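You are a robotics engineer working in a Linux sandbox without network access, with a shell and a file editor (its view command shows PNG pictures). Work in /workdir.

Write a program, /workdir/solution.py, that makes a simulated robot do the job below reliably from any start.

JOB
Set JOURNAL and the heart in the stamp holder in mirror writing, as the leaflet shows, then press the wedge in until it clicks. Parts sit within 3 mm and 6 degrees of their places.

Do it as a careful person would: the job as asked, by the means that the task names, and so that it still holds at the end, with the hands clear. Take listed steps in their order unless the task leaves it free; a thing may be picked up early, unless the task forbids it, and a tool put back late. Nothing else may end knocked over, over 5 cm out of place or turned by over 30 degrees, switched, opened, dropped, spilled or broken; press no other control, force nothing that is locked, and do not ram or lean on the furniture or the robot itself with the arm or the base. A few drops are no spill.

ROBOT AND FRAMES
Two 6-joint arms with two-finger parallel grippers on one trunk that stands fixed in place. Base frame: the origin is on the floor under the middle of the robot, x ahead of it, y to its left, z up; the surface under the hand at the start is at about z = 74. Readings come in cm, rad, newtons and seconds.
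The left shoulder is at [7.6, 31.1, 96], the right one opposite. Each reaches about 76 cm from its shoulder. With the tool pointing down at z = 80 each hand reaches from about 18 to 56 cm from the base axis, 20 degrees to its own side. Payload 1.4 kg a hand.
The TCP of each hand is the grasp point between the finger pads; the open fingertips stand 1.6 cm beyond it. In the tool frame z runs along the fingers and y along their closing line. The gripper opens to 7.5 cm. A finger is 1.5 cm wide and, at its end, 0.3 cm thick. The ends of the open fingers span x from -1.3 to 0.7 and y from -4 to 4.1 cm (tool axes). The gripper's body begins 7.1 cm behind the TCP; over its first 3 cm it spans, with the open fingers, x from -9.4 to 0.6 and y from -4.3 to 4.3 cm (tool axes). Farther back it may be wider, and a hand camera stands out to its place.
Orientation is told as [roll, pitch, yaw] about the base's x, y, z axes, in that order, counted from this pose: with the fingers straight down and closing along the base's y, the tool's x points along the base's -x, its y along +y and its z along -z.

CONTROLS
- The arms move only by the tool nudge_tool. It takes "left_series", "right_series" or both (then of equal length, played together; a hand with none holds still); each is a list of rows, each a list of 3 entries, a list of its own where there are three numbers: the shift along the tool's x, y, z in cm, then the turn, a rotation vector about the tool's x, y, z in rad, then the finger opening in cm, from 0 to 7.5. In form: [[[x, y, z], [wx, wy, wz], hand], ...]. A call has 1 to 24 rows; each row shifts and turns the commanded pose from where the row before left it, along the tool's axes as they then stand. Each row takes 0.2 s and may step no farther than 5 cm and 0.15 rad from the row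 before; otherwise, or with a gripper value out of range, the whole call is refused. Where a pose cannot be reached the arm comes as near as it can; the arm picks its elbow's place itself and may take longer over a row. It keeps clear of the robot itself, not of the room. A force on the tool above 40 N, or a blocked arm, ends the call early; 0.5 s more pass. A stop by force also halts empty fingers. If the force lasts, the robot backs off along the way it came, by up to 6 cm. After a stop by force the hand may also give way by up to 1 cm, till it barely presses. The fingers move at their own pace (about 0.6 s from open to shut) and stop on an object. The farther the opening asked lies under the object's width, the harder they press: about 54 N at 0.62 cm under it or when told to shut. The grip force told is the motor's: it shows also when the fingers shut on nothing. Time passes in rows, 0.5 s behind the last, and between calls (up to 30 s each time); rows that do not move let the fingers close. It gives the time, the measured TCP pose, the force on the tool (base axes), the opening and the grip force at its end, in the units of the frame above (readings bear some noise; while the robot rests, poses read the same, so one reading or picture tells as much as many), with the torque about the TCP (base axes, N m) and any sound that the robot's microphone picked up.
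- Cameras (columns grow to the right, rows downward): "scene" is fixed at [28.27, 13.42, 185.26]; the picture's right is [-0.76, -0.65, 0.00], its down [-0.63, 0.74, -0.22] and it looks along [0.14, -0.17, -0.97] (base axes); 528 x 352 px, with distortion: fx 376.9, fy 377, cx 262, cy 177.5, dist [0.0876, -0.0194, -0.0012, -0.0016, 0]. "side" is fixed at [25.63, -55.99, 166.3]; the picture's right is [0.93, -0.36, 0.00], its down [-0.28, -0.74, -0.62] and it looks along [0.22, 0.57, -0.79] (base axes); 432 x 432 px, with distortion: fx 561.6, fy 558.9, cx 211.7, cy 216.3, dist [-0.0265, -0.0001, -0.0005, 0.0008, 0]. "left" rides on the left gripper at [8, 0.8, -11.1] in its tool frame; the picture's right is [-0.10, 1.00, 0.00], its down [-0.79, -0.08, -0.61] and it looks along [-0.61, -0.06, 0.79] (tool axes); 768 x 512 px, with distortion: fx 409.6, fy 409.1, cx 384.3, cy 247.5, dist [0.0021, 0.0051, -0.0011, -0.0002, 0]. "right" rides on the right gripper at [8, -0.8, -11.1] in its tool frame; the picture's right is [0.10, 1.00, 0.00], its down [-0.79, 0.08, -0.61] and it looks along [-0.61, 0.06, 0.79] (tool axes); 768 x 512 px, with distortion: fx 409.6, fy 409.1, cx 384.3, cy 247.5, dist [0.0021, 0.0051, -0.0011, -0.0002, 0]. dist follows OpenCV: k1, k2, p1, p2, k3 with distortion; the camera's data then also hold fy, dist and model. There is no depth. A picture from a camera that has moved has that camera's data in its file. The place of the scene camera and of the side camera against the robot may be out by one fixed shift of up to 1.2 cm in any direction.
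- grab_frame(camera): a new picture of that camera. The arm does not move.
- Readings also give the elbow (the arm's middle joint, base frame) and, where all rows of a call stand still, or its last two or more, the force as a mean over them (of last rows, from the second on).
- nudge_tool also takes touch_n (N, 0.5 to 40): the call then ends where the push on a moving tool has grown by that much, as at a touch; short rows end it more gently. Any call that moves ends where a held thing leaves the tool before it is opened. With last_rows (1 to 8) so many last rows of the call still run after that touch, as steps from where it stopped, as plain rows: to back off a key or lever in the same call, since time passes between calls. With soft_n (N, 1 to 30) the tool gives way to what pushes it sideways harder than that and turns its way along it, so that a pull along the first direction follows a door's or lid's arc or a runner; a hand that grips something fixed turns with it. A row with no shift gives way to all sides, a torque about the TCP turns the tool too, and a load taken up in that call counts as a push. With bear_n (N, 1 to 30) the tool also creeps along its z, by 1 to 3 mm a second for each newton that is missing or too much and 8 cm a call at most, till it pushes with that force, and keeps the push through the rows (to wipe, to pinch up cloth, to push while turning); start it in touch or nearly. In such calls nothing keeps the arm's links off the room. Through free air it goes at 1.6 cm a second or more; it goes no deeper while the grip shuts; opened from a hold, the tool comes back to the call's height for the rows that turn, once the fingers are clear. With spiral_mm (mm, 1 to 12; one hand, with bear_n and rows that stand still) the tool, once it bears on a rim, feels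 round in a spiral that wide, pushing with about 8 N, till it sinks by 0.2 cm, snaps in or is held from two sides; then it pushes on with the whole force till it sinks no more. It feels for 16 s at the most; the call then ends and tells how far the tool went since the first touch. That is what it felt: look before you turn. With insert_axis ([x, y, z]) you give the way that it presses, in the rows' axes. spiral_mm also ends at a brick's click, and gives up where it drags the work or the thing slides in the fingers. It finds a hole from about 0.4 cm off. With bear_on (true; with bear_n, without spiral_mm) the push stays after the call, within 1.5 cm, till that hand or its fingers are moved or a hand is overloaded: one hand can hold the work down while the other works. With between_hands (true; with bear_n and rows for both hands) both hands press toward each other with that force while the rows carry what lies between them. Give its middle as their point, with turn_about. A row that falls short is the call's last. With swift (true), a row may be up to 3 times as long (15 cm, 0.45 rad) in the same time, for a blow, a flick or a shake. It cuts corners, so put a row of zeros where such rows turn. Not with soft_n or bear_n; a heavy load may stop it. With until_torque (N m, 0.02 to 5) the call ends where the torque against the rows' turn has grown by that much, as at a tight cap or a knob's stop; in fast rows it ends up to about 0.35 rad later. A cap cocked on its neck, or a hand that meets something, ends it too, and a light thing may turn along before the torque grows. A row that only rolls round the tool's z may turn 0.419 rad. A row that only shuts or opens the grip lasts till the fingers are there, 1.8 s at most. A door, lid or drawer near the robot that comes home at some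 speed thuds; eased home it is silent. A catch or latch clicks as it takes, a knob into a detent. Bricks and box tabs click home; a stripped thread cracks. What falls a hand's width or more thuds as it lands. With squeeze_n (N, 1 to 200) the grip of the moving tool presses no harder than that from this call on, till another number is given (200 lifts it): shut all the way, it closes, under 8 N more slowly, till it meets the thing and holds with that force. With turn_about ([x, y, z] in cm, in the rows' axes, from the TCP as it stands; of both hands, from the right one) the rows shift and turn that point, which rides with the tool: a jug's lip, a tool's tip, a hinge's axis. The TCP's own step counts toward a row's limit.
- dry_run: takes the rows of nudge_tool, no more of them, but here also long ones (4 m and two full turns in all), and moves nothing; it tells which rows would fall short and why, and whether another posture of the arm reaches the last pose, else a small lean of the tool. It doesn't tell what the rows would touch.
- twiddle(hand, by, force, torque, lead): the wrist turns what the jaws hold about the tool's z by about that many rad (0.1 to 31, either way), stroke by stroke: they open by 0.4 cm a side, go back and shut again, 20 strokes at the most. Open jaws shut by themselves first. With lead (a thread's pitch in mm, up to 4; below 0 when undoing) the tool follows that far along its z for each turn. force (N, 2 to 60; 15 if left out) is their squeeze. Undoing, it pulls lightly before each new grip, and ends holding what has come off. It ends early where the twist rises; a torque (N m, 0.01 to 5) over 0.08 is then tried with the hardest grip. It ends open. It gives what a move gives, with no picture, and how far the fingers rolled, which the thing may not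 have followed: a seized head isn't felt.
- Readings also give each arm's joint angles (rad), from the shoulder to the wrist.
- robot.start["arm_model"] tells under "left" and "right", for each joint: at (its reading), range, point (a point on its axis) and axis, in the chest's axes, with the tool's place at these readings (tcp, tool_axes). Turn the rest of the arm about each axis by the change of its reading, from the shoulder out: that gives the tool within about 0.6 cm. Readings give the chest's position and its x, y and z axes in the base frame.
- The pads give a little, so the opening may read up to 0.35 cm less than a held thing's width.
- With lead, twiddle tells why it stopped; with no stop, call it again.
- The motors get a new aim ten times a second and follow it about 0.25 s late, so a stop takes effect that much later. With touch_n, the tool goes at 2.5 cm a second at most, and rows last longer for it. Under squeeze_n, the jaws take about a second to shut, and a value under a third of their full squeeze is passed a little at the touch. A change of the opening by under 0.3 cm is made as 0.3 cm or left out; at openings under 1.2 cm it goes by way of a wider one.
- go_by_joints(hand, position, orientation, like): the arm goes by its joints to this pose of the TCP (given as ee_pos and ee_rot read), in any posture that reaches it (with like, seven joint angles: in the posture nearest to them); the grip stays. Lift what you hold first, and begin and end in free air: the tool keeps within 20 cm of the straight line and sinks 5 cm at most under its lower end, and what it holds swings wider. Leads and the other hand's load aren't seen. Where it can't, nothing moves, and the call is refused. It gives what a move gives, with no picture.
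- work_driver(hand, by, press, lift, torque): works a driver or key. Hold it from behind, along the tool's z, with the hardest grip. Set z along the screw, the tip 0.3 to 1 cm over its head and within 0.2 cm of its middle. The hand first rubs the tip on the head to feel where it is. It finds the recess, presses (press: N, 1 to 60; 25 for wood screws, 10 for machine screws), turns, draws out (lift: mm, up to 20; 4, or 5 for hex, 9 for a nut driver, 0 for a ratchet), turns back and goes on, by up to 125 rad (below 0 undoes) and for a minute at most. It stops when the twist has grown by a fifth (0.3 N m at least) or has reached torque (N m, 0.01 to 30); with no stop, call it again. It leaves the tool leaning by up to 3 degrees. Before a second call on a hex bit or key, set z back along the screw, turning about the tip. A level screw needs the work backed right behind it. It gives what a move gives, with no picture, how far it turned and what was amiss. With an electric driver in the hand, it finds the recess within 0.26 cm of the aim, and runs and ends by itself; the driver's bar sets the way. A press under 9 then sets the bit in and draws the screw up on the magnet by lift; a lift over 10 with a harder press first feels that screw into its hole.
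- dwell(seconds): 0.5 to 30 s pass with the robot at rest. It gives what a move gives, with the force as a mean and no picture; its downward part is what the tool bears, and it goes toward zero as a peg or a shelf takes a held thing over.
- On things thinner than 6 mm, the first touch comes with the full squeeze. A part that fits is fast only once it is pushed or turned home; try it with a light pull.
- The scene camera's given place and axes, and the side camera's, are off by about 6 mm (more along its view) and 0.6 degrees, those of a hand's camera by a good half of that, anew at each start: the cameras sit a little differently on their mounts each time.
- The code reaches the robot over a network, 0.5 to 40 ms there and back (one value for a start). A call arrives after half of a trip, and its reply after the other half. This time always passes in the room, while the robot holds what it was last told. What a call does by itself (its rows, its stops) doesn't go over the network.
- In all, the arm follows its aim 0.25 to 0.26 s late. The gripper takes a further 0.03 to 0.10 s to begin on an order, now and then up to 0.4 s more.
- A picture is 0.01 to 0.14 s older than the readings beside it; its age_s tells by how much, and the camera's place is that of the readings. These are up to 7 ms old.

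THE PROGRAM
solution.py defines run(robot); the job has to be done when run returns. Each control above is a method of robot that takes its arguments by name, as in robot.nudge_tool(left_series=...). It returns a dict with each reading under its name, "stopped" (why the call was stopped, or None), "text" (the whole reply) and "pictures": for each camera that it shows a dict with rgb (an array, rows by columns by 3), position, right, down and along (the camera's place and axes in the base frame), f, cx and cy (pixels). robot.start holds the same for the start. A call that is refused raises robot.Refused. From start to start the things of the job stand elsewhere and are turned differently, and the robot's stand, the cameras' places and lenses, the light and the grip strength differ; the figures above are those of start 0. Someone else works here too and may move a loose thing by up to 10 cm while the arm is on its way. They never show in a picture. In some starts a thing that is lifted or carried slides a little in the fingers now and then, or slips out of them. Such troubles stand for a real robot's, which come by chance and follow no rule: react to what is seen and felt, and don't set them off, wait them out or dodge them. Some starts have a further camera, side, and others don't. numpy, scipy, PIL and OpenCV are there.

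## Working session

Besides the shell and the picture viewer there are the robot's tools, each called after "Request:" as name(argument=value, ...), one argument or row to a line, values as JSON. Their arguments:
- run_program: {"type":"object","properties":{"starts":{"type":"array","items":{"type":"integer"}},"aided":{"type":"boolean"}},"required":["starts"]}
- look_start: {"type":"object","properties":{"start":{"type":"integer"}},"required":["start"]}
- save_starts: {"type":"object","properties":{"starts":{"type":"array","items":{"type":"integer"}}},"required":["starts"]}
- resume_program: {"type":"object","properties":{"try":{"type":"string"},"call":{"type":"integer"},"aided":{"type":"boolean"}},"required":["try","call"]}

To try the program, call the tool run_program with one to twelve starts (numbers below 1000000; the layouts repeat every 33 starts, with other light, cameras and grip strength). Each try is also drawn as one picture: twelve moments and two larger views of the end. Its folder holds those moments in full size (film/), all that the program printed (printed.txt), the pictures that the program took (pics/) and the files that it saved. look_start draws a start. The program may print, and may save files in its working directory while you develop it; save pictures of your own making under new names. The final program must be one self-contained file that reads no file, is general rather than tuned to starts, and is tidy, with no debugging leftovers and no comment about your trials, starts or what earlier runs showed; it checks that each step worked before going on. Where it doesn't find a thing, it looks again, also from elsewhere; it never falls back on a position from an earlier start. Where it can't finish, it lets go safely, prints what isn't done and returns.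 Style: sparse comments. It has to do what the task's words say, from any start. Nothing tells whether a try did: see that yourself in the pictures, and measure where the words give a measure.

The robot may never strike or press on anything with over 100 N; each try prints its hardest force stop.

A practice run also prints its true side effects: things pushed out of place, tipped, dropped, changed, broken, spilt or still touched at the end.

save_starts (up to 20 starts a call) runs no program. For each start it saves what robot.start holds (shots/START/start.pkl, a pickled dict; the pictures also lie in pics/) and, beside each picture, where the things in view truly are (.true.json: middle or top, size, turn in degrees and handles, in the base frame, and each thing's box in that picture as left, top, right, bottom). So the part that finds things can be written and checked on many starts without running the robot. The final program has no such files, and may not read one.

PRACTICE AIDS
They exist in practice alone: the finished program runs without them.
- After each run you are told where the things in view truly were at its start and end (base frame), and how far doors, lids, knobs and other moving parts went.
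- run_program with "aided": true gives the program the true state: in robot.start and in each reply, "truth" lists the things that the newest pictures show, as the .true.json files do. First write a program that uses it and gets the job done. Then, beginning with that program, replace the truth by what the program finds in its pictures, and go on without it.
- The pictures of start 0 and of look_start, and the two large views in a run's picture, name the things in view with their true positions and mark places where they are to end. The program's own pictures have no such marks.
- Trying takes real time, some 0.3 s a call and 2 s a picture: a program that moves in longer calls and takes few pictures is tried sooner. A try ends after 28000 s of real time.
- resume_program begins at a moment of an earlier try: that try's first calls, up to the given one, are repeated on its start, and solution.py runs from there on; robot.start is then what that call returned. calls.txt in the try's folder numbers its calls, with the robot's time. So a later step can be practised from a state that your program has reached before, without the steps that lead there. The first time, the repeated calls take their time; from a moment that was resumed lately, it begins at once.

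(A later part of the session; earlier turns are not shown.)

```bash
cd /workdir; cat src/p5.py
```

```text
class Grip:
    """A way to hold a thing: the tool's pose in the thing's frame and the jaws' openings."""

    def __init__(self, arm, tool, span, cost, turn=0.0):
        self.arm, self.tool, self.span, self.cost = arm, tool, span, cost
        self.turn = flat(0, 0, 0, turn)
        self.opening = None


def leaning(yaw, tilt, pad):
    """Tool pose with the middle of the pads at a point; a positive tilt lowers the camera."""
    return (flat(*pad, yaw) @ DOWN @ frame(turn=(0, -tilt, 0))) @ frame(-PAD)


def finger_points(opening):
    return np.array([[x, side * (opening / 2 + y), z]
                     for z, back, thick in ((TIP, -0.47, 0.28), (1.0, -1.1, 0.4), (0.3, -1.7, 0.52),
                                            (-0.6, -2.5, 0.68), (-1.7, -3.5, 1.0))
                     for x in np.linspace(back, 0.62, 5) for y in (0, thick) for side in (-1, 1)])


class Job:
    STANDOFF = frame((-0.8, 0, -7.2))

    def __init__(self, robot):
        self.robot = robot
        self.arms = [Arm(robot, side) for side in ('left', 'right')]
        self.scene = Scene(robot, self.arms)
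        self.things, self.holder, self.wedge = self.scene.things, self.scene.holder, self.scene.wedge
        self.presses, self.locked = 0, False

    def use(self, arm):
        for other in self.arms:
            if other is not arm:
                other.park()

    def nearer(self, place):
        return min(self.arms, key=lambda arm: np.linalg.norm(arm.base[:2] - place[:2]))

    def view(self, arm, place, distance=23, roll=None):
        """Looks down on a place as steeply as the arm can."""
        point = np.append(place[:2], TRAY + 1.5)
        azimuth = np.arctan2(*(point - arm.base)[1::-1])
        ray = np.array([-0.39, 0, 0.92])
        options = []
        for yaw, lean, pitch, more in itertools.product(
                np.arange(-4, 5) * 0.4, (0, 0.2, 0.4, 0.6), (-0.2, 0, 0.2), (0, 4, 9, 15)):
            T = (frame(turn=(0, 0, azimuth)) @ frame(turn=(0, -lean, 0)) @ flat(0, 0, 0, yaw)
                 @ DOWN @ frame(turn=(0, pitch, 0)))
            T[:3, 3] = point - T[:3, :3] @ (arm.mount[:3, 3] + (distance + more) * ray)
            if arm.leeway(T) > 0.1 and T[0, 3] > 22 and arm.lowest(T) > SAFE + 1.5:
                turn = 0.1 * np.abs(arm.solve(T) - arm.joints).max() if roll is None else abs(yaw - roll)
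                options.append((np.arccos(-T[2, :3] @ ray) ** 2 + 0.04 * more + 0.4 * turn, T))
        if options:
            self.use(arm)
            arm.order = arm.order if arm.held else 7.5
            arm.travel(min(options, key=lambda option: option[0])[1])
            self.scene.look(arm)

    def survey(self):
        """Looks at each tray from several sides, which also shows the arms' errors."""
        for arm in self.arms:
            arm.park()
        marks = self.scene.overview()
        dbg('marks', [(p.round(), round(a)) for p, a in marks])
        for arm in self.arms:
            small = [place for place, area in marks if area < 25 and self.nearer(place) is arm]
            middle = np.median(small, axis=0) if len(small) > 2 else np.array([49, 23 * arm.sign])
            for roll in (0, 1.2 * arm.sign, -1.2 * arm.sign):
                self.view(arm, middle, 25, roll)
                known = [thing.pose[:2, 3] for thing in self.things.values()
                         if thing is not self.holder and thing.pose is not None
                         and np.linalg.norm(thing.pose[:2, 3] - middle) < 17]
                if known:
                    middle = np.mean(known, axis=0)

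    def find(self, thing):
        """Looks for a thing where it was, then at unexplained patches, then all over."""
        def places():
            if thing.pose is not None:
                yield thing.middle()[:2], 22
            for arm in self.arms:
                arm.park()
            others = [other.middle()[:2] for other in self.things.values()
                      if other is not thing and other.pose is not None]
            size = 70 if thing is self.holder else 5
            for place, area in sorted(self.scene.overview(), key=lambda m: abs(np.log(m[1] / size)))[:20]:
                if size / 6 < area < size * 6 and all(np.linalg.norm(place - p) > 2.5 for p in others):
                    yield place, 22
            for y, x in itertools.product((34, 17, 0, -17, -34), (30, 47, 64)):
                yield np.array([x, y]), 27

        for place, distance in places():
            dbg('find', thing.name, place)
            for roll in (None, 1.2, -1.2)[:3 if distance < 25 else 1]:
                self.view(self.nearer(place), place, distance, roll)
                if self.scene.fresh(thing):
                    return
        raise Failure(f'cannot find the {thing.name}')

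    def clear(self, T, opening, thing):
        """Whether the hand at this pose stays off the table and the other things."""
        bulk = apply(T, BULK)
        if bulk[:, 2].min() < TABLE + 1.9:
            return False
        fingers = apply(T, finger_points(opening))
        for other in self.things.values():
            if other is not thing and other.pose is not None:
                low = bulk[bulk[:, 2] < apply(other.pose, other.corners)[:, 2].max() + 0.6]
                if other.gap(fingers) < 0.15 or other.gap(low) < 4:
                    return False
        return True

    def usable(self, grip, thing, pose):
        """Whether the grip can be made or undone with the thing at this pose."""
        T, arm = pose @ grip.tool, grip.arm
        if min(arm.leeway(P) for P in (T, raised(T, 2.5), T @ self.STANDOFF)) < 0.03:
            return None
        for play in (1.6, 1.1, 0.7):
            if self.clear(T, grip.span + play, thing):
                return grip.span + play
        return None

    def setting_grips(self, thing):
        """Upright grips that leave the side towards the red end free of the fingers."""
        width, _, top = thing.size
        for arm, turn in itertools.product(self.arms, (0, np.pi)[:1 + (thing is self.wedge)]):
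            for yaw, back in ((0, 1.2), (np.pi, 0.8)):
                tool = flat(width / 2 - back, 0, max(top - 1.1, 1.3) + TIP, yaw) @ DOWN
                yield Grip(arm, flat(0, 0, 0, turn) @ tool, DEPTH, 0.2 * (yaw == 0), turn)

    def moving_grips(self, thing, pose):
        """Any firm grips, leaning ones too."""
        tilts = (0, 0.2, 0.35, 0.5, 0.6, 0.68, 0.74, 0.8)
        for arm, tilt, turn in itertools.product(self.arms, tilts, (0, np.pi)):
            if thing is self.holder:
                for x in (0, -2.5, 2.5, -5, 5, -7.2, 7.2):
                    yield Grip(arm, leaning(turn, tilt, (x, 0, 1.45)), 2 * HALF_WIDTH,
                               tilt + abs(x) / 12)
                for x in (-7.6, 7.6) if tilt > 0.45 else ():
                    tool = leaning(turn + np.pi / 2, tilt, (x, 0, 0))
                    tip = apply(tool, (0.6, 0, TIP))
                    yield Grip(arm, displaced(tool, (0, -tip[1], RIM - 0.72 - tip[2])),
                               HALF_LENGTH - SLOT_END, tilt + 2)
            else:
                for across, span in ((0, DEPTH), (np.pi / 2, thing.size[0])):
                    yield Grip(arm, leaning(turn + across, tilt, (0, 0, thing.size[2] - 0.7)), span, tilt)

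    def choose(self, thing, pose, grips):
        """The usable ones of these grips, the easiest first."""
        usable = []
        for grip in grips:
            grip.opening = self.usable(grip, thing, pose)
            if grip.opening:
                leeway = grip.arm.leeway(pose @ grip.tool)
                grip.cost += max(0, 0.25 - leeway) + 0.5 * (grip.span + 1.6 - grip.opening)
                grip.cost += 0.1 * (grip.arm is not self.nearer(pose[:3, 3]))
                usable.append(grip)
        return sorted(usable, key=lambda grip: grip.cost)

    @staticmethod
    def margin(thing, pose, room):
        """How far the thing's middle line stays from all else at this pose."""
        line = np.linspace(-1, 1, 9)[:, None] * (max(0, thing.size[0] - thing.size[1]) / 2, 0, 0)
        return read_plan(room, Scene.GRID, apply(pose, line)).min()

    def resting_places(self, thing, near):
        """Free poses on the table, those near a given place first."""
        room = self.scene.room(thing)
        spots = np.array(list(itertools.product(np.arange(25, 56, 2.0), np.arange(-42, 43, 2.0))))
        free = read_plan(room, Scene.GRID, spots)
        cost = np.linalg.norm(spots - near[:2], axis=1) - 3 * np.minimum(free, 6)
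        for spot in [spots[k] for k in np.argsort(cost) if free[k] > 3.4][:120]:
            poses = [flat(*spot, TABLE, yaw) for yaw in np.arange(24) * np.pi / 12]
            yield [pose for pose in poses if self.margin(thing, pose, room) > 3.4]

    def detour(self, thing, near, onward):
        """A grip and a resting place from which the thing can be taken in a better way."""
        grips = self.choose(thing, thing.pose, self.moving_grips(thing, thing.pose))
        for grip in grips[:12]:
            arm, options = grip.arm, []
            for poses in self.resting_places(thing, near):
                for pose in poses:
                    then = self.usable(grip, thing, pose) and onward(pose)
                    if then:
                        leeway = min(arm.leeway(pose @ grip.tool), then.arm.leeway(pose @ then.tool), 0.45)
                        turn = abs(arm.solve(pose @ grip.tool)[5] - arm.solve(thing.pose @ grip.tool)[5])
                        far = np.linalg.norm(pose[:2, 3] - near[:2])
                        options.append((then.cost - 2 * leeway + 0.05 * turn + 0.02 * far, pose))
                if len(options) > 60:
                    break
            if options:
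                return grip, min(options, key=lambda option: option[0])[1]
        raise Failure(f'cannot get hold of the {thing.name}')

    def pick(self, thing, grip):
        """Takes the thing; false if it is not where it was expected or was missed."""
        arm, scene = grip.arm, self.scene
        expected = thing.pose
        dbg('PICK', thing.name, arm.side, thing.pose[:3, 3], heading(thing.pose), 'tilt', np.arccos(-grip.tool[2, 2]), 'span', grip.span, 'at', grip.tool[:3, 3])
        self.use(arm)
        arm.order = min(7.5, grip.span + 3.2)
        arm.travel(thing.pose @ grip.tool @ self.STANDOFF)
        scene.look(arm)
        if not scene.fresh(thing):
            self.find(thing)
            return False
        moved = offset(thing.pose, expected)
        if (np.linalg.norm(moved[:3]) > 1.5 or np.linalg.norm(moved[3:]) > 0.2
                or arm.leeway(thing.pose @ grip.tool) < 0 or self.sits(thing)):
            return False
        T = thing.pose @ grip.tool
        arm.order = grip.opening
        near = T @ frame((0.3, 0, -2.3))
        arm.line(near, 1.5)
        arm.settle(near, (0.2, 0.15, 0.3), 3)
        if not arm.line(T, 0.7, False):
            return False
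        if np.linalg.norm(offset(T, arm.pose())[:3]) > 0.6:
            dbg(' blocked', (invert(T) @ arm.pose())[:3, 3])
            arm.line(T @ self.STANDOFF, 1.5)
            return False
        arm.settle(T, (0.12, 0.15, 0.12), 3)
        dbg(' at grip', (invert(T) @ arm.pose())[:3, 3])
        before = arm.pose()
        arm.fingers(0)
        before = displaced(before, offset(arm.pose(), before) * (0.5, 0.5, 1, 0, 0, 0))
        dbg(' shut', arm.opening, (invert(T) @ arm.pose())[:3, 3])
        scene.belief.loosen(thing, thing.pose)
        if abs(arm.opening - grip.span + 0.1) > 0.3:
            arm.fingers(grip.opening)
            arm.line(T @ self.STANDOFF, 1.5)
            return False
        # The jaws centre the thing and square it; along them it stays where it was.
        slip = offset(invert(before) @ thing.pose, invert(grip.tool)) * (1, 0, 1, 0, 1, 0)
        centre = invert(before) @ T
        slip[[0, 2]] = centre[[0, 2], 3]
        arm.held, arm.grip = thing, invert(frame(slip[:3], slip[3:]) @ invert(grip.tool))
        arm.release, arm.carries, thing.seat = grip.opening, False, None
        scene.wedged &= thing is not self.wedge
        scene.look(arm)
        return True

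    def lost(self, arm):
        """Notes where a thing has left the fingers, if it has."""
        if arm.held is None:
            return True
        if arm.holds():
            return False
        thing = arm.held
        place = thing.middle(arm.pose() @ invert(arm.grip))
        print(f'the {thing.name} slipped out of the fingers')
        self.scene.belief.loosen(thing, flat(*place[:2], TABLE, heading(arm.pose() @ invert(arm.grip))))
        arm.held = None
        self.find(thing)
        return True

    def let_go(self, arm):
        thing = arm.held
        pose = arm.pose() @ invert(arm.grip)
        arm.fingers(arm.release)
        arm.held = None
        return thing, pose

    def put(self, arm, pose):
        """Sets the held thing down on the table."""
        dbg('PUT', arm.held.name, pose[:3, 3], heading(pose))
        arm.travel(raised(pose @ arm.grip, 2.2))
        if self.lost(arm):
            return
        self.scene.look(arm)
        T = raised(pose @ arm.grip, 0.05)
        arm.line(T, 0.6, False)
        arm.settle(T, (0.3, 0.3, 0.15), 1)
        if self.lost(arm):
            return
        thing, held = self.let_go(arm)
        self.scene.belief.loosen(thing, flat(*held[:2, 3], TABLE, heading(held)))
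        arm.line(arm.pose() @ frame((0, 0, -2.5)), 0.8)
        arm.order = min(7.5, arm.order + 1.6)
        arm.line(T @ self.STANDOFF, 1.5)
        self.scene.look(arm)
        if not self.scene.fresh(thing):
            self.find(thing)

    def workable(self, pose, spare):
        """Whether both hands can stand upright over the whole slot, clear of the robot."""
        ends = apply(pose, [(-SLOT_END, 0, 0), (SLOT_END, 0, 0)])[:, 0]
        across = abs(wrap(heading(pose) + np.pi / 2)) < 0.55
        return across and (ends - spare > (27.5, 25.0)).all() and all(
            arm.leeway(pose @ flat(x, 0, z, yaw) @ DOWN) > 0.12 + 0.04 * spare
            for arm, yaw in zip(self.arms, (0, np.pi)) for x in (-SLOT_END, SLOT_END) for z in (4, 9))

    def work_places(self):
        """The best poses for the holder, with their costs."""
        room, places = self.scene.room(self.holder), []
        for x, y, turn in itertools.product(range(-4, 7), range(-10, 7, 2), np.arange(-2, 3) * 0.15):
            pose = flat(*WORK + (x, y), TABLE, turn - np.pi / 2)
            margin = self.margin(self.holder, pose, room)
            if margin > 2.4 and self.workable(pose, 0.4):
                tight = 0.6 * max(0, 3.8 - margin) + 0.25 * (not self.workable(pose, 1.5))
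                places.append((0.05 * np.hypot(x, y) + abs(turn) + tight, pose))
        return sorted(places, key=lambda place: place[0])[:5]

    def bring_holder(self):
        holder = self.holder

        def direct(pose, grips):
            options = [(grip.cost + 0.3 * max(0, 0.3 - grip.arm.leeway(goal @ grip.tool)) + cost, grip, goal)
                       for grip in self.choose(holder, pose, grips)[:25] for cost, goal in goals
                       if self.usable(grip, holder, goal)]
            return min(options, key=lambda option: option[0])[1:] if options else (None, None)

        def onward(pose):
            return direct(pose, [grip for grip in self.moving_grips(holder, pose) if grip.cost == 0])[0]

        for _ in range(9):
            if holder.pose is None:
                self.find(holder)
            if self.workable(holder.pose, -0.7):
                return
            goals = self.work_places()
            if not goals:
                for arm in self.arms:
                    self.view(arm, WORK, 27)
                continue
            grip, goal = direct(holder.pose, self.moving_grips(holder, holder.pose))
            if grip is None or grip.cost > 2:
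                first = self.detour(holder, goals[0][1][:3, 3], onward)
                if grip is None or first[0].cost < grip.cost - 1:
                    grip, goal = first
            if self.pick(holder, grip):
                self.put(grip.arm, goal)
        raise Failure('cannot bring the holder within reach')

    def sits(self, thing):
        if thing.seat is None or thing.home is None:
            return False
        wrong = offset(thing.seat, thing.home)
        return abs(wrong[0]) < 0.9 and np.linalg.norm(wrong[3:]) < 0.3

    def set_piece(self, thing):
        def direct(pose):
            goal = self.holder.pose @ thing.home
            for grip in self.choose(thing, pose, self.setting_grips(thing)):
                T = goal @ grip.turn @ grip.tool
                if min(grip.arm.leeway(raised(T, z)) for z in (0, 5)) > 0.05:
                    return grip
            return None

        for _ in range(10):
            if thing.pose is None:
                self.find(thing)
            if self.sits(thing):
                return
            self.bring_holder()
            grip = direct(thing.pose)
            if grip:
                if self.pick(thing, grip):
                    self.insert(thing, grip)
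            else:
                near = 0.4 * thing.pose[:3, 3] + 0.6 * self.holder.pose[:3, 3]
                grip, rest = self.detour(thing, near, direct)
                if self.pick(thing, grip):
                    self.put(grip.arm, rest)
        raise Failure(f'cannot set the {thing.name}')

    def insert(self, thing, grip):
        """Lowers the held piece into the slot, slides it up to the others and lets go."""
        scene, holder, arm = self.scene, self.holder, grip.arm
        home = thing.home[0, 3]

        def tool(x, height):
            return holder.pose @ frame((x, 0, height)) @ grip.turn @ arm.grip

        def standing():
            return (invert(holder.pose) @ arm.pose() @ invert(arm.grip))[:3, 3]

        def lower(x, height, pace):
            arm.line(tool(x, height), pace, False)
            dbg('  lower', height, standing() - (x, 0, height), arm.reply[arm.side + '_wrist_force'])
            return standing()[2] < height + 0.27 and arm.holds()

        for _ in range(5):
            # From here the end of the holder on the camera's side is in the picture.
            held = grip.turn @ arm.grip
            self.use(arm)
            scene.belief.nudge(holder)
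            arm.travel(tool(np.sign(held[0, 0]) * 3.6 - held[0, 3], RIM + 2.6))
            if self.lost(arm):
                return
            scene.look(arm)
            dbg('INSERT', thing.name, standing(), scene.belief.vagueness(holder, arm))
            if not scene.fresh(holder) or scene.belief.vagueness(holder, arm) > 0.3:
                self.find(holder)
                continue
            if min(arm.leeway(tool(home, z)) for z in (FLOOR, RIM + 2)) < 0:
                return self.set_aside(arm)
            front = min([SLOT_END] + [other.seat[0, 3] - other.size[0] / 2 for other in scene.seated()])
            x = over = max(front - thing.size[0] / 2 - 0.9, (front - SLOT_END) / 2)
            if thing is self.wedge:
                # It comes down beside the line and moves up to it, so it cannot catch on the heart.
                over, x = min(front - 1.3, home - 0.6), home + 0.35
            arm.line(tool(over, RIM + 2.0), 1.5)
            arm.settle(tool(over, RIM + 2.0), (0.12, 0.15, 0.3), 3)
            if lower(over, RIM + 0.75, 0.4):
                scene.look(arm)
                dbg('  hover', standing() - (over, 0, 0))
                arm.line(tool(over, RIM + 0.58), 0.2)
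                arm.line(tool(x, RIM + 0.53), 0.15)
                arm.settle(tool(x, RIM + 0.53), (0.12, 0.06, 0.3), 3)
                dbg('  ready', standing() - (x, 0, 0))
                if any(lower(x, RIM - 0.5, 0.25) for _ in range(3)):
                    break
            if self.lost(arm):
                return
        else:
            raise Failure(f'the {thing.name} does not go into the slot')
        for _ in range(3 * (thing is not self.wedge)):
            arm.line(tool(home + 0.35, RIM - 0.5), 0.25, False)
            if standing()[0] > home + 0.2:
                break
        dbg('  slid', standing() - (home, 0, 0), arm.reply[arm.side + '_wrist_force'])
        x, height = standing()[0], max(FLOOR, RIM + 0.15 - (arm.grip[2, 3] - TIP))
        if thing is self.wedge:
            # On its narrow foot it tips over if it is let go under strain.
            x, height = x - 0.2, height + 0.12
            arm.line(tool(x, RIM - 0.6), 0.1, False)
        lower(x, height, 0.2)
        if self.lost(arm):
            return
        self.let_go(arm)
        scene.wedged |= thing is self.wedge
        for piece in [thing] + [other for other in scene.seated() if self.sits(other)]:
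            piece.seat = piece.home
            piece.pose = holder.pose @ piece.seat
        scene.belief.nudge(holder)
        T = arm.pose()
        arm.line(raised(T, 1.6), 0.6)
        arm.order = 5.5
        arm.line(T @ self.STANDOFF, 1.5)
        scene.look(arm)
        if not scene.fresh(thing):
            self.find(thing)

    def press(self):
        """Presses on the wedge with shut fingers until it clicks."""
        scene, holder = self.scene, self.holder
        middle = self.wedge.home[0, 3] - 0.06

        def tool(yaw, height, x=middle):
            return holder.pose @ flat(x, 0, height + TIP, yaw) @ DOWN @ frame((-0.06, 0, 0))

        def aimed():
            scene.belief.nudge(holder)
            arm.travel(tool(yaw, 6.0))
            scene.look(arm)
            if not scene.fresh(holder) or scene.belief.vagueness(holder, arm) > 0.3:
                self.find(holder)
                return False
            return self.wedge.seat is not None and self.workable(holder.pose, -1)

        arm, yaw = max(itertools.product(self.arms, (np.pi / 2, -np.pi / 2)),
                       key=lambda way: min(way[0].leeway(tool(way[1], 3)), 0.3) + 0.01 * way[0].sign)
        self.use(arm)
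        arm.order, arm.clicked = 0, False
        if self.presses and aimed():
            # A wedge that leans on the holder's end cannot go in, so it is stood up.
            for height, x, pace in ((5, -8.4, 1), (2.9, -8.4, 0.6), (2.55, -8.3, 0.2), (2.55, -6.6, 0.15),
                                    (2.9, -7.3, 0.2), (5, -7.3, 0.6)):
                arm.line(tool(yaw, height, x), pace, x < -7)
                dbg('  right', apply(invert(holder.pose) @ arm.pose(), (0.06, 0, TIP)), arm.reply[arm.side + '_wrist_force'])
        if not aimed():
            return False
        arm.line(tool(yaw, 4.1), 0.6)
        arm.settle(tool(yaw, 4.1), (0.15, 0.08, 0.2))
        arm.line(tool(yaw, 3.35), 0.3, False)
        way = -holder.pose[:3, 2]
        for force in range(8, min(49, 33 + 4 * self.presses), 4):
            if not arm.bear(tool(yaw, 3.2), way, range(2 if force == 8 else force - 2, force + 1, 2)):
                break
            tip = apply(invert(holder.pose) @ arm.pose(), (0.06, 0, TIP))
            dbg('  press', force, tip, arm.reply[arm.side + '_wrist_force'], arm.clicked)
            if arm.clicked:
                break
            # The push has to go through the wedge's narrow foot, or the wedge tips.
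            way = holder.pose[:3, :3] @ (np.clip(0.6 * (middle - 0.09 - tip[0]), -0.2, 0.2), 0, -1)
        if not arm.reply['stopped']:
            arm.bear(tool(yaw, 3.2), way, np.linspace(force - 4, 0, 6))
        arm.line(tool(yaw, 6.0), 0.7)
        self.presses += 1
        return arm.clicked

    def work(self):
        self.survey()
        for _ in range(8):
            for name in LINE + ['wedge']:
                self.set_piece(self.things[name])
            self.bring_holder()
            self.locked = self.press()
            if self.locked:
                break
        self.view(self.nearer(self.holder.pose[:3, 3]), self.holder.pose[:3, 3], 20)

    def undone(self):
        pieces = LINE + ['wedge'] * (not self.locked)
        steps = [f'set the {name}' for name in pieces if not self.sits(self.things[name])]
        return steps + ['press the wedge in'] * (not self.locked)

    def set_aside(self, arm):
        """Puts what the hand holds on a free part of the table."""
        thing = arm.held
        for poses in self.resting_places(thing, arm.pose()[:3, 3]):
            pose = max(poses, key=lambda pose: arm.leeway(pose @ arm.grip), default=None)
            if pose is not None and arm.leeway(pose @ arm.grip) > 0.05:
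                return self.put(arm, pose)

    def withdraw(self):
        for arm in self.arms:
            if arm.held:
                with contextlib.suppress(Failure):
                    self.set_aside(arm)
            arm.park()


def run(robot):
    job = Job(robot)
    try:
        job.work()
    except (Failure, robot.Refused) as trouble:
        print('stopped:', trouble)
    job.withdraw()
    print('not done: ' + ', '.join(job.undone()) if job.undone() else 'done')
```

```bash
cd /workdir; cat src/p3.py src/p4.py
```

```text
class Arm:
    """One arm. 'Read' poses are the motors'; true poses have the estimated errors added."""
    DOUBT = np.array([0.02, 0.02, 0.025, 0.04, 0.04, 0.04, 1.0, 1.0, 1.0])
    WOBBLE = np.array([0.05, 0.05, 0.05, 0.003, 0.003, 0.003])
    PLAY = np.array([5.0, 8.5, 5.0, 5.0, 4.0, 3.8]) / 1000
    BACKLASH = 0.0025
    STIFFNESS = np.array([80, 80, 80, 10, 10, 10]) * 100.0

    def __init__(self, robot, side):
        self.robot, self.side = robot, side
        self.sign = 1 if side == 'left' else -1
        self.base = np.array([6.0, 30.0 * self.sign, 96.0])
        self.errors, self.play = np.zeros(15), self.PLAY
        self.held = self.grip = self.release = None
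        self.parked = self.calibrated = self.carries = self.clicked = False
        self.swing = 0.0
        self.note(robot.start)
        self.command, self.order = self.read, min(7.5, self.opening)
        picture = Picture(robot.start['pictures'][side])
        self.tint, self.mount = picture.tint, invert(self.read) @ picture.pose
        self.calibrate(picture)

    def note(self, reply):
        self.reply, sign = reply, self.sign
        swing, shoulder, _, elbow, wrist, side, roll = reply[self.side + '_joint angles']
        self.read = forward(self.base, [-sign * swing, shoulder, elbow, wrist,
                                        sign * (side - np.pi / 2), -sign * roll])
        self.read[:3, 3] += 0.75 * (reply[self.side + '_ee_pos'] - self.read[:3, 3])
        self.joints = backward(self.base, self.read)
        self.swing += np.clip(0, *(self.joints[0] - self.swing + np.array([-1, 1]) * self.BACKLASH))
        self.joints[0] = self.swing
        self.opening = reply[self.side + '_opening']
        self.clicked |= bool(re.search('heard:.*(snap|click)', reply['text']))
        if 'heard' in reply['text']: dbg('HEARD', re.findall('heard.*', reply['text']))  #D

    def calibrate(self, picture):
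        """Finds how the camera sits from the outlines of the fingers."""
        edges = []
        for side in (-1, 1):
            line = (FINGER + (0, self.opening / 2, 0)) * (1, side, 1)
            edges += [(a, b)[::side] for a, b in zip(line, line[1:])]
        edges = apply(invert(self.mount), edges)
        picture.pose = np.eye(4)
        fit = Fit(picture, np.eye(4), variances(0.4, 0.4, 0.4, 0.004, 0.004, 0.004))
        bright = picture.rgb.sum(2) / np.float32(1.7)
        for reach in (22, 14, 8, 4, 3, 2, 2):
            fit.step(bright, *sample(apply(fit.pose, edges), 0.25), reach)
        self.calibrated = fit.quality > 0.7
        if self.calibrated:
            self.mount = self.mount @ invert(fit.pose)

    def pose(self, errors=None):
        errors = self.errors if errors is None else errors
        T = forward(self.base + errors[6:9], self.joints + errors[:6] + droop(self.joints))
        return T @ frame(errors[9:12], errors[12:])

    def solve(self, T):
        T = T @ invert(frame(self.errors[9:12], self.errors[12:]))
        joints = backward(self.base + self.errors[6:9], T) - self.errors[:6]
        return joints - droop(joints)

    def leeway(self, T):
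        """How far the joints stay from their limits at this true pose."""
        joints = self.solve(T)
        return min((joints - LOW).min(), (HIGH - joints).min())

    def lowest(self, T):
        points = [BULK] + [(FINGER + (0, self.opening / 2, 0)) * (1, side, 1) for side in (-1, 1)]
        if self.held:
            points.append(apply(invert(self.grip), self.held.corners))
        return apply(T, np.vstack(points))[:, 2].min()

    def picture(self):
        data = self.robot.grab_frame(camera=self.side)['pictures'][self.side]
        picture = Picture(data, self.tint)
        if not self.calibrated and not self.held:
            self.calibrate(picture)
        self.mask(picture)
        return picture

    def mask(self, picture):
        picture.pose = self.mount
        heel = [[0.65, 0, -1.05], [-3, 0.1, -1.05]]
        root = [[x, y, -6] for x in (0.65, -6) for y in (0.1, 2.5)]
        for part in (np.r_[FINGER[1:6], heel], np.r_[FINGER[[0, 5, 6]], heel, root]):
            for side in (-1, 1):
                picture.cover((part + (0, self.opening / 2, 0)) * (1, side, 1), 3)
        picture.cover(np.array([[0.7, y, z] for y in (-7, 7) for z in (-5.7, -9)]))
        picture.pose = self.pose() @ self.mount

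    def send(self, path, **options):
        """Runs through read poses; tells whether the arm got to the end."""
        self.parked = False
        rows = []
        for goal in path:
            start, way = self.command, offset(goal, self.command)
            count = int(max(np.linalg.norm(way[:3]) / 4.5, np.linalg.norm(way[3:]) / 0.14)) + 1
            for k in range(1, count + 1):
                target = displaced(start, way * k / count)
                row = invert(self.command) @ target
                rows.append([row[:3, 3].tolist(), rotvec(row).tolist(), float(self.order)])
                self.command = self.command @ frame(*rows[-1][:2])
        for first in range(0, len(rows), 24):
            self.note(self.robot.nudge_tool(**{self.side + '_series': rows[first:first + 24]},
                                            **options))
            if self.reply['stopped'] or 'out of reach' in self.reply['text']:
                dbg('STOP', self.reply['stopped'], self.reply['text'][:300])
                self.command = self.read
                return False
        return True

    def follow(self, poses, free=True, **options):
        """Runs through true poses, each joint told ahead by what its friction holds it back."""
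        joints = [self.joints] + [np.clip(self.solve(T), LOW - 0.03, HIGH + 0.03) for T in poses]
        ways = [np.clip((joints[k] - joints[max(0, k - 4)]) / 0.002, -1, 1) for k in range(len(joints))]
        path = [forward(self.base, q + self.play * way) for q, way in zip(joints[1:], ways[1:])]
        self.swing = next((q[0] for q in joints[::-1] if abs(q[0] - joints[-1][0]) > 0.008), self.swing)
        if not self.send(path, **options):
            return False
        if free:
            short = joints[-1] - self.joints
            small = np.clip(short, -0.005, 0.005)
            self.command = forward(self.base, backward(self.base, self.command) - 0.9 * short + 0.55 * small)
            self.play = np.clip(self.play + 0.08 * ways[-1] * small, 0.3 * self.PLAY, 2.5 * self.PLAY)
        return True

    def line(self, T, pace=1.0, free=True, **options):
        """Goes straight to a true pose, by about pace cm a row and slower at the end."""
        start = self.pose()
        way = offset(T, start)
        count = int(np.linalg.norm(way[:3]) / pace) + 1
        parts = list((np.arange(count) + 1) / count)
        if count > 1:
            parts.insert(-1, 1 - 0.3 / count)
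        return self.follow([displaced(start, way * part) for part in parts], free, **options)

    def settle(self, T, within, tries=4):
        """Corrects until the tool is that near T, along the tool's axes."""
        for left in range(tries, -1, -1):
            if (np.abs((invert(T) @ self.pose())[:3, 3]) < within).all():
                return True
            if not left or not self.line(T):
                return False

    def bear(self, T, way, forces):
        """Presses that way with the fingertips at a true pose, with each force in turn."""
        joints = self.solve(T)
        tips = np.array([apply(forward(self.base, joints + 1e-3 * e), (0, 0, TIP)) for e in np.eye(7, 6)])
        give = (tips[:6] - tips[6]) @ way / 1e-3 / self.STIFFNESS
        path = [forward(self.base, joints + force * give) for force in forces]
        reached = self.send(path)
        if not self.reply['stopped']:
            self.command = path[-1]
        return reached

    def lifted(self, T):
        T = raised(T, max(0.0, SAFE - self.lowest(T)))
        inward = np.append(self.base[:2] - T[:2, 3], 0)
        for _ in range(30):
            if self.solve(T)[2] > LOW[2]:
                break
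            T = displaced(T, 0.4 * inward / np.linalg.norm(inward))
        return T

    def travel(self, T):
        """Goes to a true pose over everything that stands on the table."""
        for _ in range(3):
            start, over = self.lifted(self.pose()), self.lifted(T)
            path = []
            if start[2, 3] - self.pose()[2, 3] > 0.5:
                way = offset(start, self.pose())
                path = [displaced(self.pose(), way * k) for k in (0.3, 0.65, 1, 1)]
            a, b = self.solve(start), self.solve(over)
            way = offset(over, start)
            count = int(max(np.linalg.norm(way[:3]) / 3, np.abs(b - a).max() / 0.1)) + 2
            for k in range(1, count + 1):
                joints = a + (b - a) * k / count + self.errors[:6]
                path.append(self.lifted(forward(self.base + self.errors[6:9], joints)))
            way = offset(T, over)
            path += [displaced(over, way * k) for k in (0, 0.4, 0.75, 1) if way[2] < -0.3 or k == 1]
            held = self.held
            if self.follow(path) and np.abs(offset(T, self.pose())[:3]).max() < 1.5:
                return True
            if held and not self.holds():
                return False
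        return False

    def fingers(self, opening):
        self.order = opening
        self.send([self.command])
        for _ in range(3):
            if opening == 0 or abs(self.opening - opening) < 0.35:
                break
            self.send([self.command])

    def holds(self):
        return self.order == 0 and self.opening > 0.5

    def park(self):
        if not self.parked:
            self.parked = self.travel(frame((24, 48 * self.sign, 92)) @ DOWN)


class Belief:
    """Kalman filter over the errors of both arms and the poses of the resting things."""
    LOOSE = variances(20, 20, 0.03, 0.003, 0.003, 1.0)

    def __init__(self, arms, things):
        self.arms, self.things = arms, things
        self.slot = {arm: np.arange(15) + 15 * k for k, arm in enumerate(arms)}
        self.slot.update({thing: np.arange(6) + 30 + 6 * k for k, thing in enumerate(things)})
        self.cover = np.eye(30 + 6 * len(things))
        self.posture = {arm: arm.joints for arm in arms}
        for arm in arms:
            self.reset(self.slot[arm], variances(*arm.DOUBT, *arm.WOBBLE))

    def reset(self, slot, cover):
        self.cover[slot] = self.cover[:, slot] = 0
        self.cover[np.ix_(slot, slot)] = cover

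    def loosen(self, thing, pose):
        thing.pose = pose
        self.reset(self.slot[thing], self.LOOSE)

    def nudge(self, thing):
        """Allows for a thing having been pushed a little."""
        slot = self.slot[thing]
        self.cover[slot, slot] += np.square([0.4, 0.4, 0, 0, 0, 0.04])

    def age(self, arm):
        """Lets the arm's errors wander, the more the farther it has moved."""
        slot = self.slot[arm]
        moved, self.posture[arm] = arm.joints - self.posture[arm], arm.joints
        arm.errors[9:] = 0
        self.reset(slot[9:], variances(*arm.WOBBLE))
        self.cover[slot[:9], slot[:9]] += (0.012 * arm.DOUBT) ** 2
        self.cover[slot[:6], slot[:6]] += (0.003 * moved) ** 2

    @staticmethod
    def slopes(arm, errors):
        """How the tool shifts (at the base's origin) and turns with each error."""
        back = invert(arm.pose(errors))
        return np.array([offset(arm.pose(errors + 1e-3 * e) @ back, np.eye(4)) / 1e-3
                         for e in np.eye(15)]).T

    @staticmethod
    def at(slopes, place):
        return np.vstack([slopes[:3] + np.cross(slopes[3:].T, place).T, slopes[3:]])

    def doubt(self, arm, slopes, place):
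        """Covariance of a resting thing's pose as this arm's camera would see it."""
        A = self.at(slopes, place)
        return (A @ self.cover[np.ix_(self.slot[arm], self.slot[arm])] @ A.T
                + variances(1, 1, 0.25, 0.01, 0.01, 0.2))

    def vagueness(self, thing, arm):
        """How ill the thing's place on the table is known from this arm's tool, in cm."""
        H = np.zeros((6, len(self.cover)))
        H[:, self.slot[arm]] = self.at(self.slopes(arm, arm.errors), thing.pose[:3, 3])
        H[:, self.slot[thing]] = -np.eye(6)
        return np.sqrt(np.trace((H @ self.cover @ H.T)[:2, :2]))

    def update(self, arm, sightings):
        """Takes (thing, pose in the tool frame, covariance, pose if it has been moved).

        Returns the things whose sightings were credible.
        """
        def terms(thing, seen, slopes, change):
            T = arm.pose(arm.errors + change[self.slot[arm]]) @ seen
            H = np.zeros((6, len(change)))
            H[:, self.slot[arm]] = self.at(slopes, T[:3, 3])
            H[:, self.slot[thing]] = -np.eye(6)
            return offset(T, displaced(thing.pose, change[self.slot[thing]])), H

        def surprise(thing, seen, noise):
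            gap, H = terms(thing, seen, slopes, change)
            return gap @ np.linalg.solve(H @ self.cover @ H.T + noise, gap)

        change = np.zeros(len(self.cover))
        slopes = self.slopes(arm, arm.errors)
        for thing, seen, noise, resting in sightings:
            if (thing.pose is None or abs(thing.pose[2, 3] - resting[2, 3]) > 0.25
                    or surprise(thing, seen, noise) > 25):
                self.loosen(thing, resting)
        for _ in range(2):
            taken = [sighting[:3] for sighting in sightings if surprise(*sighting[:3]) < 30]
            if 2 * len(taken) >= len(sightings):
                break
            dbg('   SURPRISE', [(s[0].name, round(surprise(*s[:3]))) for s in sightings])
            self.cover[self.slot[arm][:9], self.slot[arm][:9]] += (0.3 * arm.DOUBT) ** 2
        if not taken:
            return []
        noise = np.zeros((6 * len(taken),) * 2)
        for k, sighting in enumerate(taken):
            noise[6 * k:6 * k + 6, 6 * k:6 * k + 6] = sighting[2]
        for _ in range(3):
            slopes = self.slopes(arm, arm.errors + change[self.slot[arm]])
            gaps, H = map(np.concatenate, zip(*[terms(thing, seen, slopes, change)
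                                                for thing, seen, _ in taken]))
            gain = np.linalg.solve(H @ self.cover @ H.T + noise, H @ self.cover).T
            change = gain @ (H @ change - gaps)
        keep = np.eye(len(change)) - gain @ H
        self.cover = keep @ self.cover @ keep.T + gain @ noise @ gain.T
        for each in self.arms:
            each.errors = each.errors + change[self.slot[each]]
        for thing in self.things:
            if thing.pose is not None:
                thing.pose = displaced(thing.pose, change[self.slot[thing]])
        return [sighting[0] for sighting in taken]


class Scene:
    """What the cameras have shown: the things, the free table and the arms' errors."""
    GRID = 2

    def __init__(self, robot, arms):
        self.robot, self.reader = robot, Reader()
        self.things = make_things()
        self.holder, self.wedge = self.things['holder'], self.things['wedge']
        self.belief = Belief(arms, list(self.things.values()))
        self.free = np.zeros(((ZONE[1] - ZONE[0]) * self.GRID).astype(int)[::-1], np.float32)
        self.clock, self.wedged = 0, False

    def fresh(self, thing):
        return thing.seen == self.clock

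    def note_free(self, picture, weight, reach):
        rows, columns = np.indices(self.free.shape) / self.GRID
        x, y = ZONE[0] - picture.pose[:2, 3]
        shown = picture.plan(~picture.covered, TABLE, self.GRID) > 0.99
        shown &= np.hypot(columns + x, rows + y) < reach
        blue = picture.plan(blur(picture.blue, 1.5), TABLE, self.GRID)
        self.free += weight * shown * (blue - self.free)

    def overview(self):
        """Places and areas of the brown and dark patches that the fixed camera shows."""
        picture = Picture(self.robot.grab_frame(camera='scene')['pictures']['scene'])
        self.note_free(picture, 0.9, 200)
        dark = picture.light < -1.0
        marks = picture.plan((picture.warmth > 0.55) | dark, TRAY + 1.5, 4) > 0.5
        return [(place, area) for place, area in blobs(marks, 4)
                if 0.8 < area < 130 and place[0] < ZONE[1, 0] - 3]

    def look(self, arm):
        self.clock += 1
        self.belief.age(arm)
        picture = arm.picture()
        slopes = self.belief.slopes(arm, arm.errors)
        if arm.held:
            self.inspect(arm, picture)

        def attempt(guess):
            return Fit(picture, guess, self.belief.doubt(arm, slopes, guess[:3, 3]))

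        def learn(fits):
            sightings = []
            for thing, fit in fits.items():
                if fit:
                    pose, noise = fit.measurement(thing)
                    sightings.append((thing, invert(arm.pose()) @ pose, noise, fit.resting()))
            for thing in self.belief.update(arm, sightings):
                thing.seen, thing.seat = self.clock, None
            picture.pose = arm.pose() @ arm.mount
            self.note.update(fits)  #D

        self.note = {}  #D
        if arm.held is not self.holder:
            learn({self.holder: self.find_holder(picture, attempt)})
        fits = self.find_blocks(picture, attempt, arm)
        if self.wedged and self.fresh(self.holder):
            self.check_wedge(picture)
        if arm.held is not self.wedge and self.wedge.seat is None:
            fits[self.wedge] = self.find_wedge(picture, attempt)
        learn(fits)
        self.wedged &= self.wedge.seat is not None or not self.fresh(self.wedge)
        for thing in self.seated():
            thing.pose = self.holder.pose @ thing.seat
        dbg(' look', arm.side, ' '.join(f'{t.name[:2]}{f.quality:.1f}' for t, f in self.note.items() if f), ' '.join(f'{t.name}@{t.seat[0, 3]:.2f},{t.seat[1, 3]:.2f}' for t in self.seated() if self.fresh(t)), 'w', arm.errors[9:12])
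        self.note_free(picture, 0.5, 32)
        return picture

    def room(self, moved):
        """Distance of each table cell from whatever is in the way of the thing that is moved."""
        free = np.uint8(self.free > 0.5)
        free = cv2.morphologyEx(free, cv2.MORPH_CLOSE, np.ones((3, 3), np.uint8))
        for thing in sorted(self.things.values(), key=lambda thing: thing is not moved):
            if thing.pose is not None and thing.seat is None:
                cells = (apply(thing.pose, thing.corners)[:, :2] - ZONE[0]) * self.GRID
                hull = cv2.convexHull(cells.round().astype(np.int32))
                cv2.fillConvexPoly(free, hull, int(thing is moved))
                if thing is moved:
                    cv2.polylines(free, [hull], True, 1, 3 * self.GRID)
        free[:, 0] = free[:, -1] = free[0] = free[-1] = 0
        return cv2.distanceTransform(free, cv2.DIST_L2, 5) / self.GRID

    def seated(self):
        return [thing for thing in self.things.values() if thing.seat is not None]

    def inspect(self, arm, picture):
        """Measures how the held thing sits in the fingers and hides it from other searches."""
        thing, tool = arm.held, arm.pose()
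        pose, axis = tool @ invert(arm.grip), tool[:3, 1]
        # The jaws let it shift in their plane and swing about their closing line.
        swing = np.r_[np.cross(axis, pose[:3, 3] - apply(tool, PAD)), axis]
        play = 0.003 ** 2 * np.eye(6) + 0.04 ** 2 * np.outer(swing, swing)
        play[:3, :3] += 0.02 ** 2 * np.outer(axis, axis)
        if thing is self.holder or pose[2, 2] < 0.7:
            play[:3, :3] += 0.1 ** 2 * (np.eye(3) - np.outer(axis, axis))
            fit = Fit(picture, pose, play).edges(thing, (6, 3, 2))
        else:
            across = np.cross(axis, thing.middle(pose) - picture.pose[:3, 3])
            slide = np.array([0, 0, -1]) if arm.carries else across / np.linalg.norm(across)
            shifts = np.arange(-0.21 if arm.carries else -0.69, 0.7, 0.03)
            scores = [max(picture.likeness(thing, displaced(pose, shift * slide + aside * axis))
                          for aside in (-0.05, 0, 0.05)) for shift in shifts]
            shift = shifts[np.argmax(scores)]
            dbg('  like', max(scores), shift, scores[np.abs(shifts).argmin()])
            if max(scores) > max(0.55, scores[np.abs(shifts).argmin()] + 0.1 * arm.carries):
                pose = displaced(pose, shift * slide)
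            fit = Fit(picture, pose, play)
            fits = [fit.moved(displaced(pose, turn * swing)).edges(thing, (3, 2, 2)) for turn in (0, -0.1, 0.1)]
            fit = max(fits, key=lambda fit: fit.quality + 0.12 * (fit is fits[0]))
        dbg('  hand', thing.name, fit.quality, fit.count, offset(invert(tool) @ fit.pose, invert(arm.grip)))
        arm.grip = invert(fit.pose if fit.quality > 0.55 else pose) @ tool
        arm.carries = True
        picture.cover(apply(tool @ invert(arm.grip), thing.corners), 2)

    def find_holder(self, picture, attempt):
        holder = self.holder
        cool = np.float32(200 * np.clip(0.7 - picture.warmth, 0, 0.5))
        around = np.array([[x, y, 0] for x in np.arange(-15, 16) / 5 for y in np.arange(-15, 16) / 5])

        def guesses():
            if holder.pose is not None:
                yield holder.pose
            yield from spot_holder(picture)

        def inside(pose):
            return [(thing, pose @ thing.seat) for thing in self.seated()]

        def best(fit, poses, weight):
            fits = [fit.moved(pose).edges(holder, (3, 2, 2), inside(pose)) for pose in poses]
            return max(fits, key=lambda fit: fit.agree.sum() / (fit.count + 10)
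                       + weight * fit.contrast(holder, cool, [(0, 0, 0)])[0])

        for guess in guesses():
            fit = attempt(guess)
            contrast = fit.contrast(holder, cool, around) - 2 * np.linalg.norm(around, axis=1)
            if contrast.max() < 22:
                continue
            near = displaced(guess, around[contrast.argmax()])
            rough = fit.moved(near).outline(holder, cool, (9, 4), inside(near)).pose
            fit = best(fit, [guess] + [pose @ frame((0, y, 0)) for pose in (near, rough)
                                       for y in (0, -0.3, 0.3)], 0.01)
            level = fit.resting()
            fit = best(fit, [fit.pose] + [level @ frame((x / 5, 0, 0)) for x in range(-4, 5)], 0)
            ends = fit.agree[np.abs(fit.along @ fit.pose[:3, 1]) > 1]
            if len(ends) < 14:
                fit.blind = fit.pose[:3, 0] * (3, 3, 0)
            spots = apply(fit.pose, [[x, y, RIM] for x in (7.5, 7.9) for y in (-0.6, 0, 0.6)])
            spots = spots[fit.visible(spots, inside(fit.pose))]
            red = len(spots) < 3 or picture.share(picture.red, spots) > 0.4
            fit.shade = fit.contrast(holder, cool, [(0, 0, 0)])[0]  #D
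            if fit.count > 10: dbg('   holder', fit.quality, fit.count, 'ends', ends.sum(), len(ends), red, contrast.max(), fit.shade)  #D
            if fit.quality > 0.5 and fit.count > 35 and red and (len(ends) < 14 or ends.mean() > 0.5):
                return fit
        return None

    def tray_heading(self, place, poses):
        """The way that the blocks around a place are turned."""
        near = [(np.linalg.norm(T[:2, 3] - place), heading(T)) for T in poses if T[2, 2] > 0.9]
        near = [np.exp(1j * yaw) / (4 + gap) for gap, yaw in near if gap < 14]
        return np.angle(sum(near)) if near else None

    def support(self, picture, place):
        """Height of what a thing at this place stands on."""
        turns = np.linspace(0, 2 * np.pi, 24, endpoint=False)
        around = np.c_[place + 2.2 * np.c_[np.cos(turns), np.sin(turns)], np.full(24, TABLE)]
        return TABLE if picture.share(picture.blue, around) > 0.4 else TRAY

    def find_blocks(self, picture, attempt, arm):
        """Fits of the blocks that stand loose; those in the holder get their seats."""
        holder, eye, height = self.holder, picture.pose[:3, 3], TRAY + FACE
        located = self.fresh(holder) and self.belief.vagueness(holder, arm) < 0.25
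        faces = self.reader.read(picture, height)
        plain = [flat(*place, 0, yaw) for name, place, yaw, _ in faces if name not in 'ONS']
        fits = {}
        for name, place, yaw, _ in faces:
            thing, ray = self.things[name], np.append(place, height) - eye
            if thing is arm.held or (thing.seat is not None and not located):
                continue
            if name in 'ONS':
                known = thing.pose is not None and thing.pose[2, 2] > 0.9
                usual = heading(thing.pose) if known else self.tray_heading(place, plain)
                if usual is None:
                    continue
                yaw += np.pi * (abs(wrap(yaw - usual)) > np.pi / 2)
            if located:
                origin, way = apply(invert(holder.pose), eye), ray @ holder.pose[:3, :3]
                x, y, _ = origin + way * (FLOOR + FACE - origin[2]) / way[2]
                if abs(x) < SLOT_END and abs(y) < HALF_WIDTH:
                    thing.seat, thing.seen = flat(x, y, FLOOR, yaw - heading(holder.pose)), self.clock
                    continue
            foot = self.support(picture, place)
            place = (eye + ray * (foot + FACE - eye[2]) / ray[2])[:2]
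            fit = attempt(flat(*place, foot, yaw)).edges(thing, (3, 2, 2))
            if fit.quality > 0.5 and fit.count > 25:
                fits[thing] = fit
        return fits

    def check_wedge(self, picture):
        """Looks whether the wedge's grey top is where it was set."""
        wedge, eye = self.wedge, picture.pose[:3, 3]
        top = [[x, y, 2.2] for x in (-0.35, 0, 0.35) for y in (-0.5, 0, 0.5)]
        top = apply(self.holder.pose @ wedge.home, top)
        shown = picture.shows(top)
        for other in self.seated():
            if other is not wedge:
                shown &= ~hidden(top, eye, other, self.holder.pose @ other.seat, 0.25)
        ray = eye - top[4]
        if shown.sum() > 5 and ray[2] > 0.6 * np.linalg.norm(ray):
            grey = picture.share((picture.warmth < 0.55) & (picture.light < -0.3), top[shown])
            dbg('   wedge top', grey)
            wedge.seat, wedge.seen = (wedge.home, self.clock) if grey > 0.5 else (None, wedge.seen)

    def find_wedge(self, picture, attempt):
        wedge = self.wedge
        bright = np.float32(150 * np.exp(np.minimum(picture.light, 0.2)))
        guesses = [flat(*place, self.support(picture, place), yaw)
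                   for place in spot_wedge(picture) for yaw in np.arange(6) * np.pi / 6]
        if wedge.pose is not None:
            guesses.append(wedge.pose)
        best, top = None, 1.95
        for guess in guesses:
            rough = attempt(guess).outline(wedge, bright, (6, 3, 2, 2))
            if rough.quality > 0.45 and rough.count > 25:
                fit = rough.moved(rough.pose).edges(wedge, (2, 2))
                score = rough.quality + fit.quality + picture.likeness(wedge, fit.pose) - 0.01 * fit.strain()
                if score > top:
                    best, top = fit, score
        if best and wedge.pose is not None and best.pose[:2, 0] @ wedge.pose[:2, 0] < 0:
            best.pose, best.guess = (T @ flat(0, 0, 0, np.pi) for T in (best.pose, best.guess))
        if best: dbg('   wedge', top, best.pose[:3, 3])  #D
        return best
```

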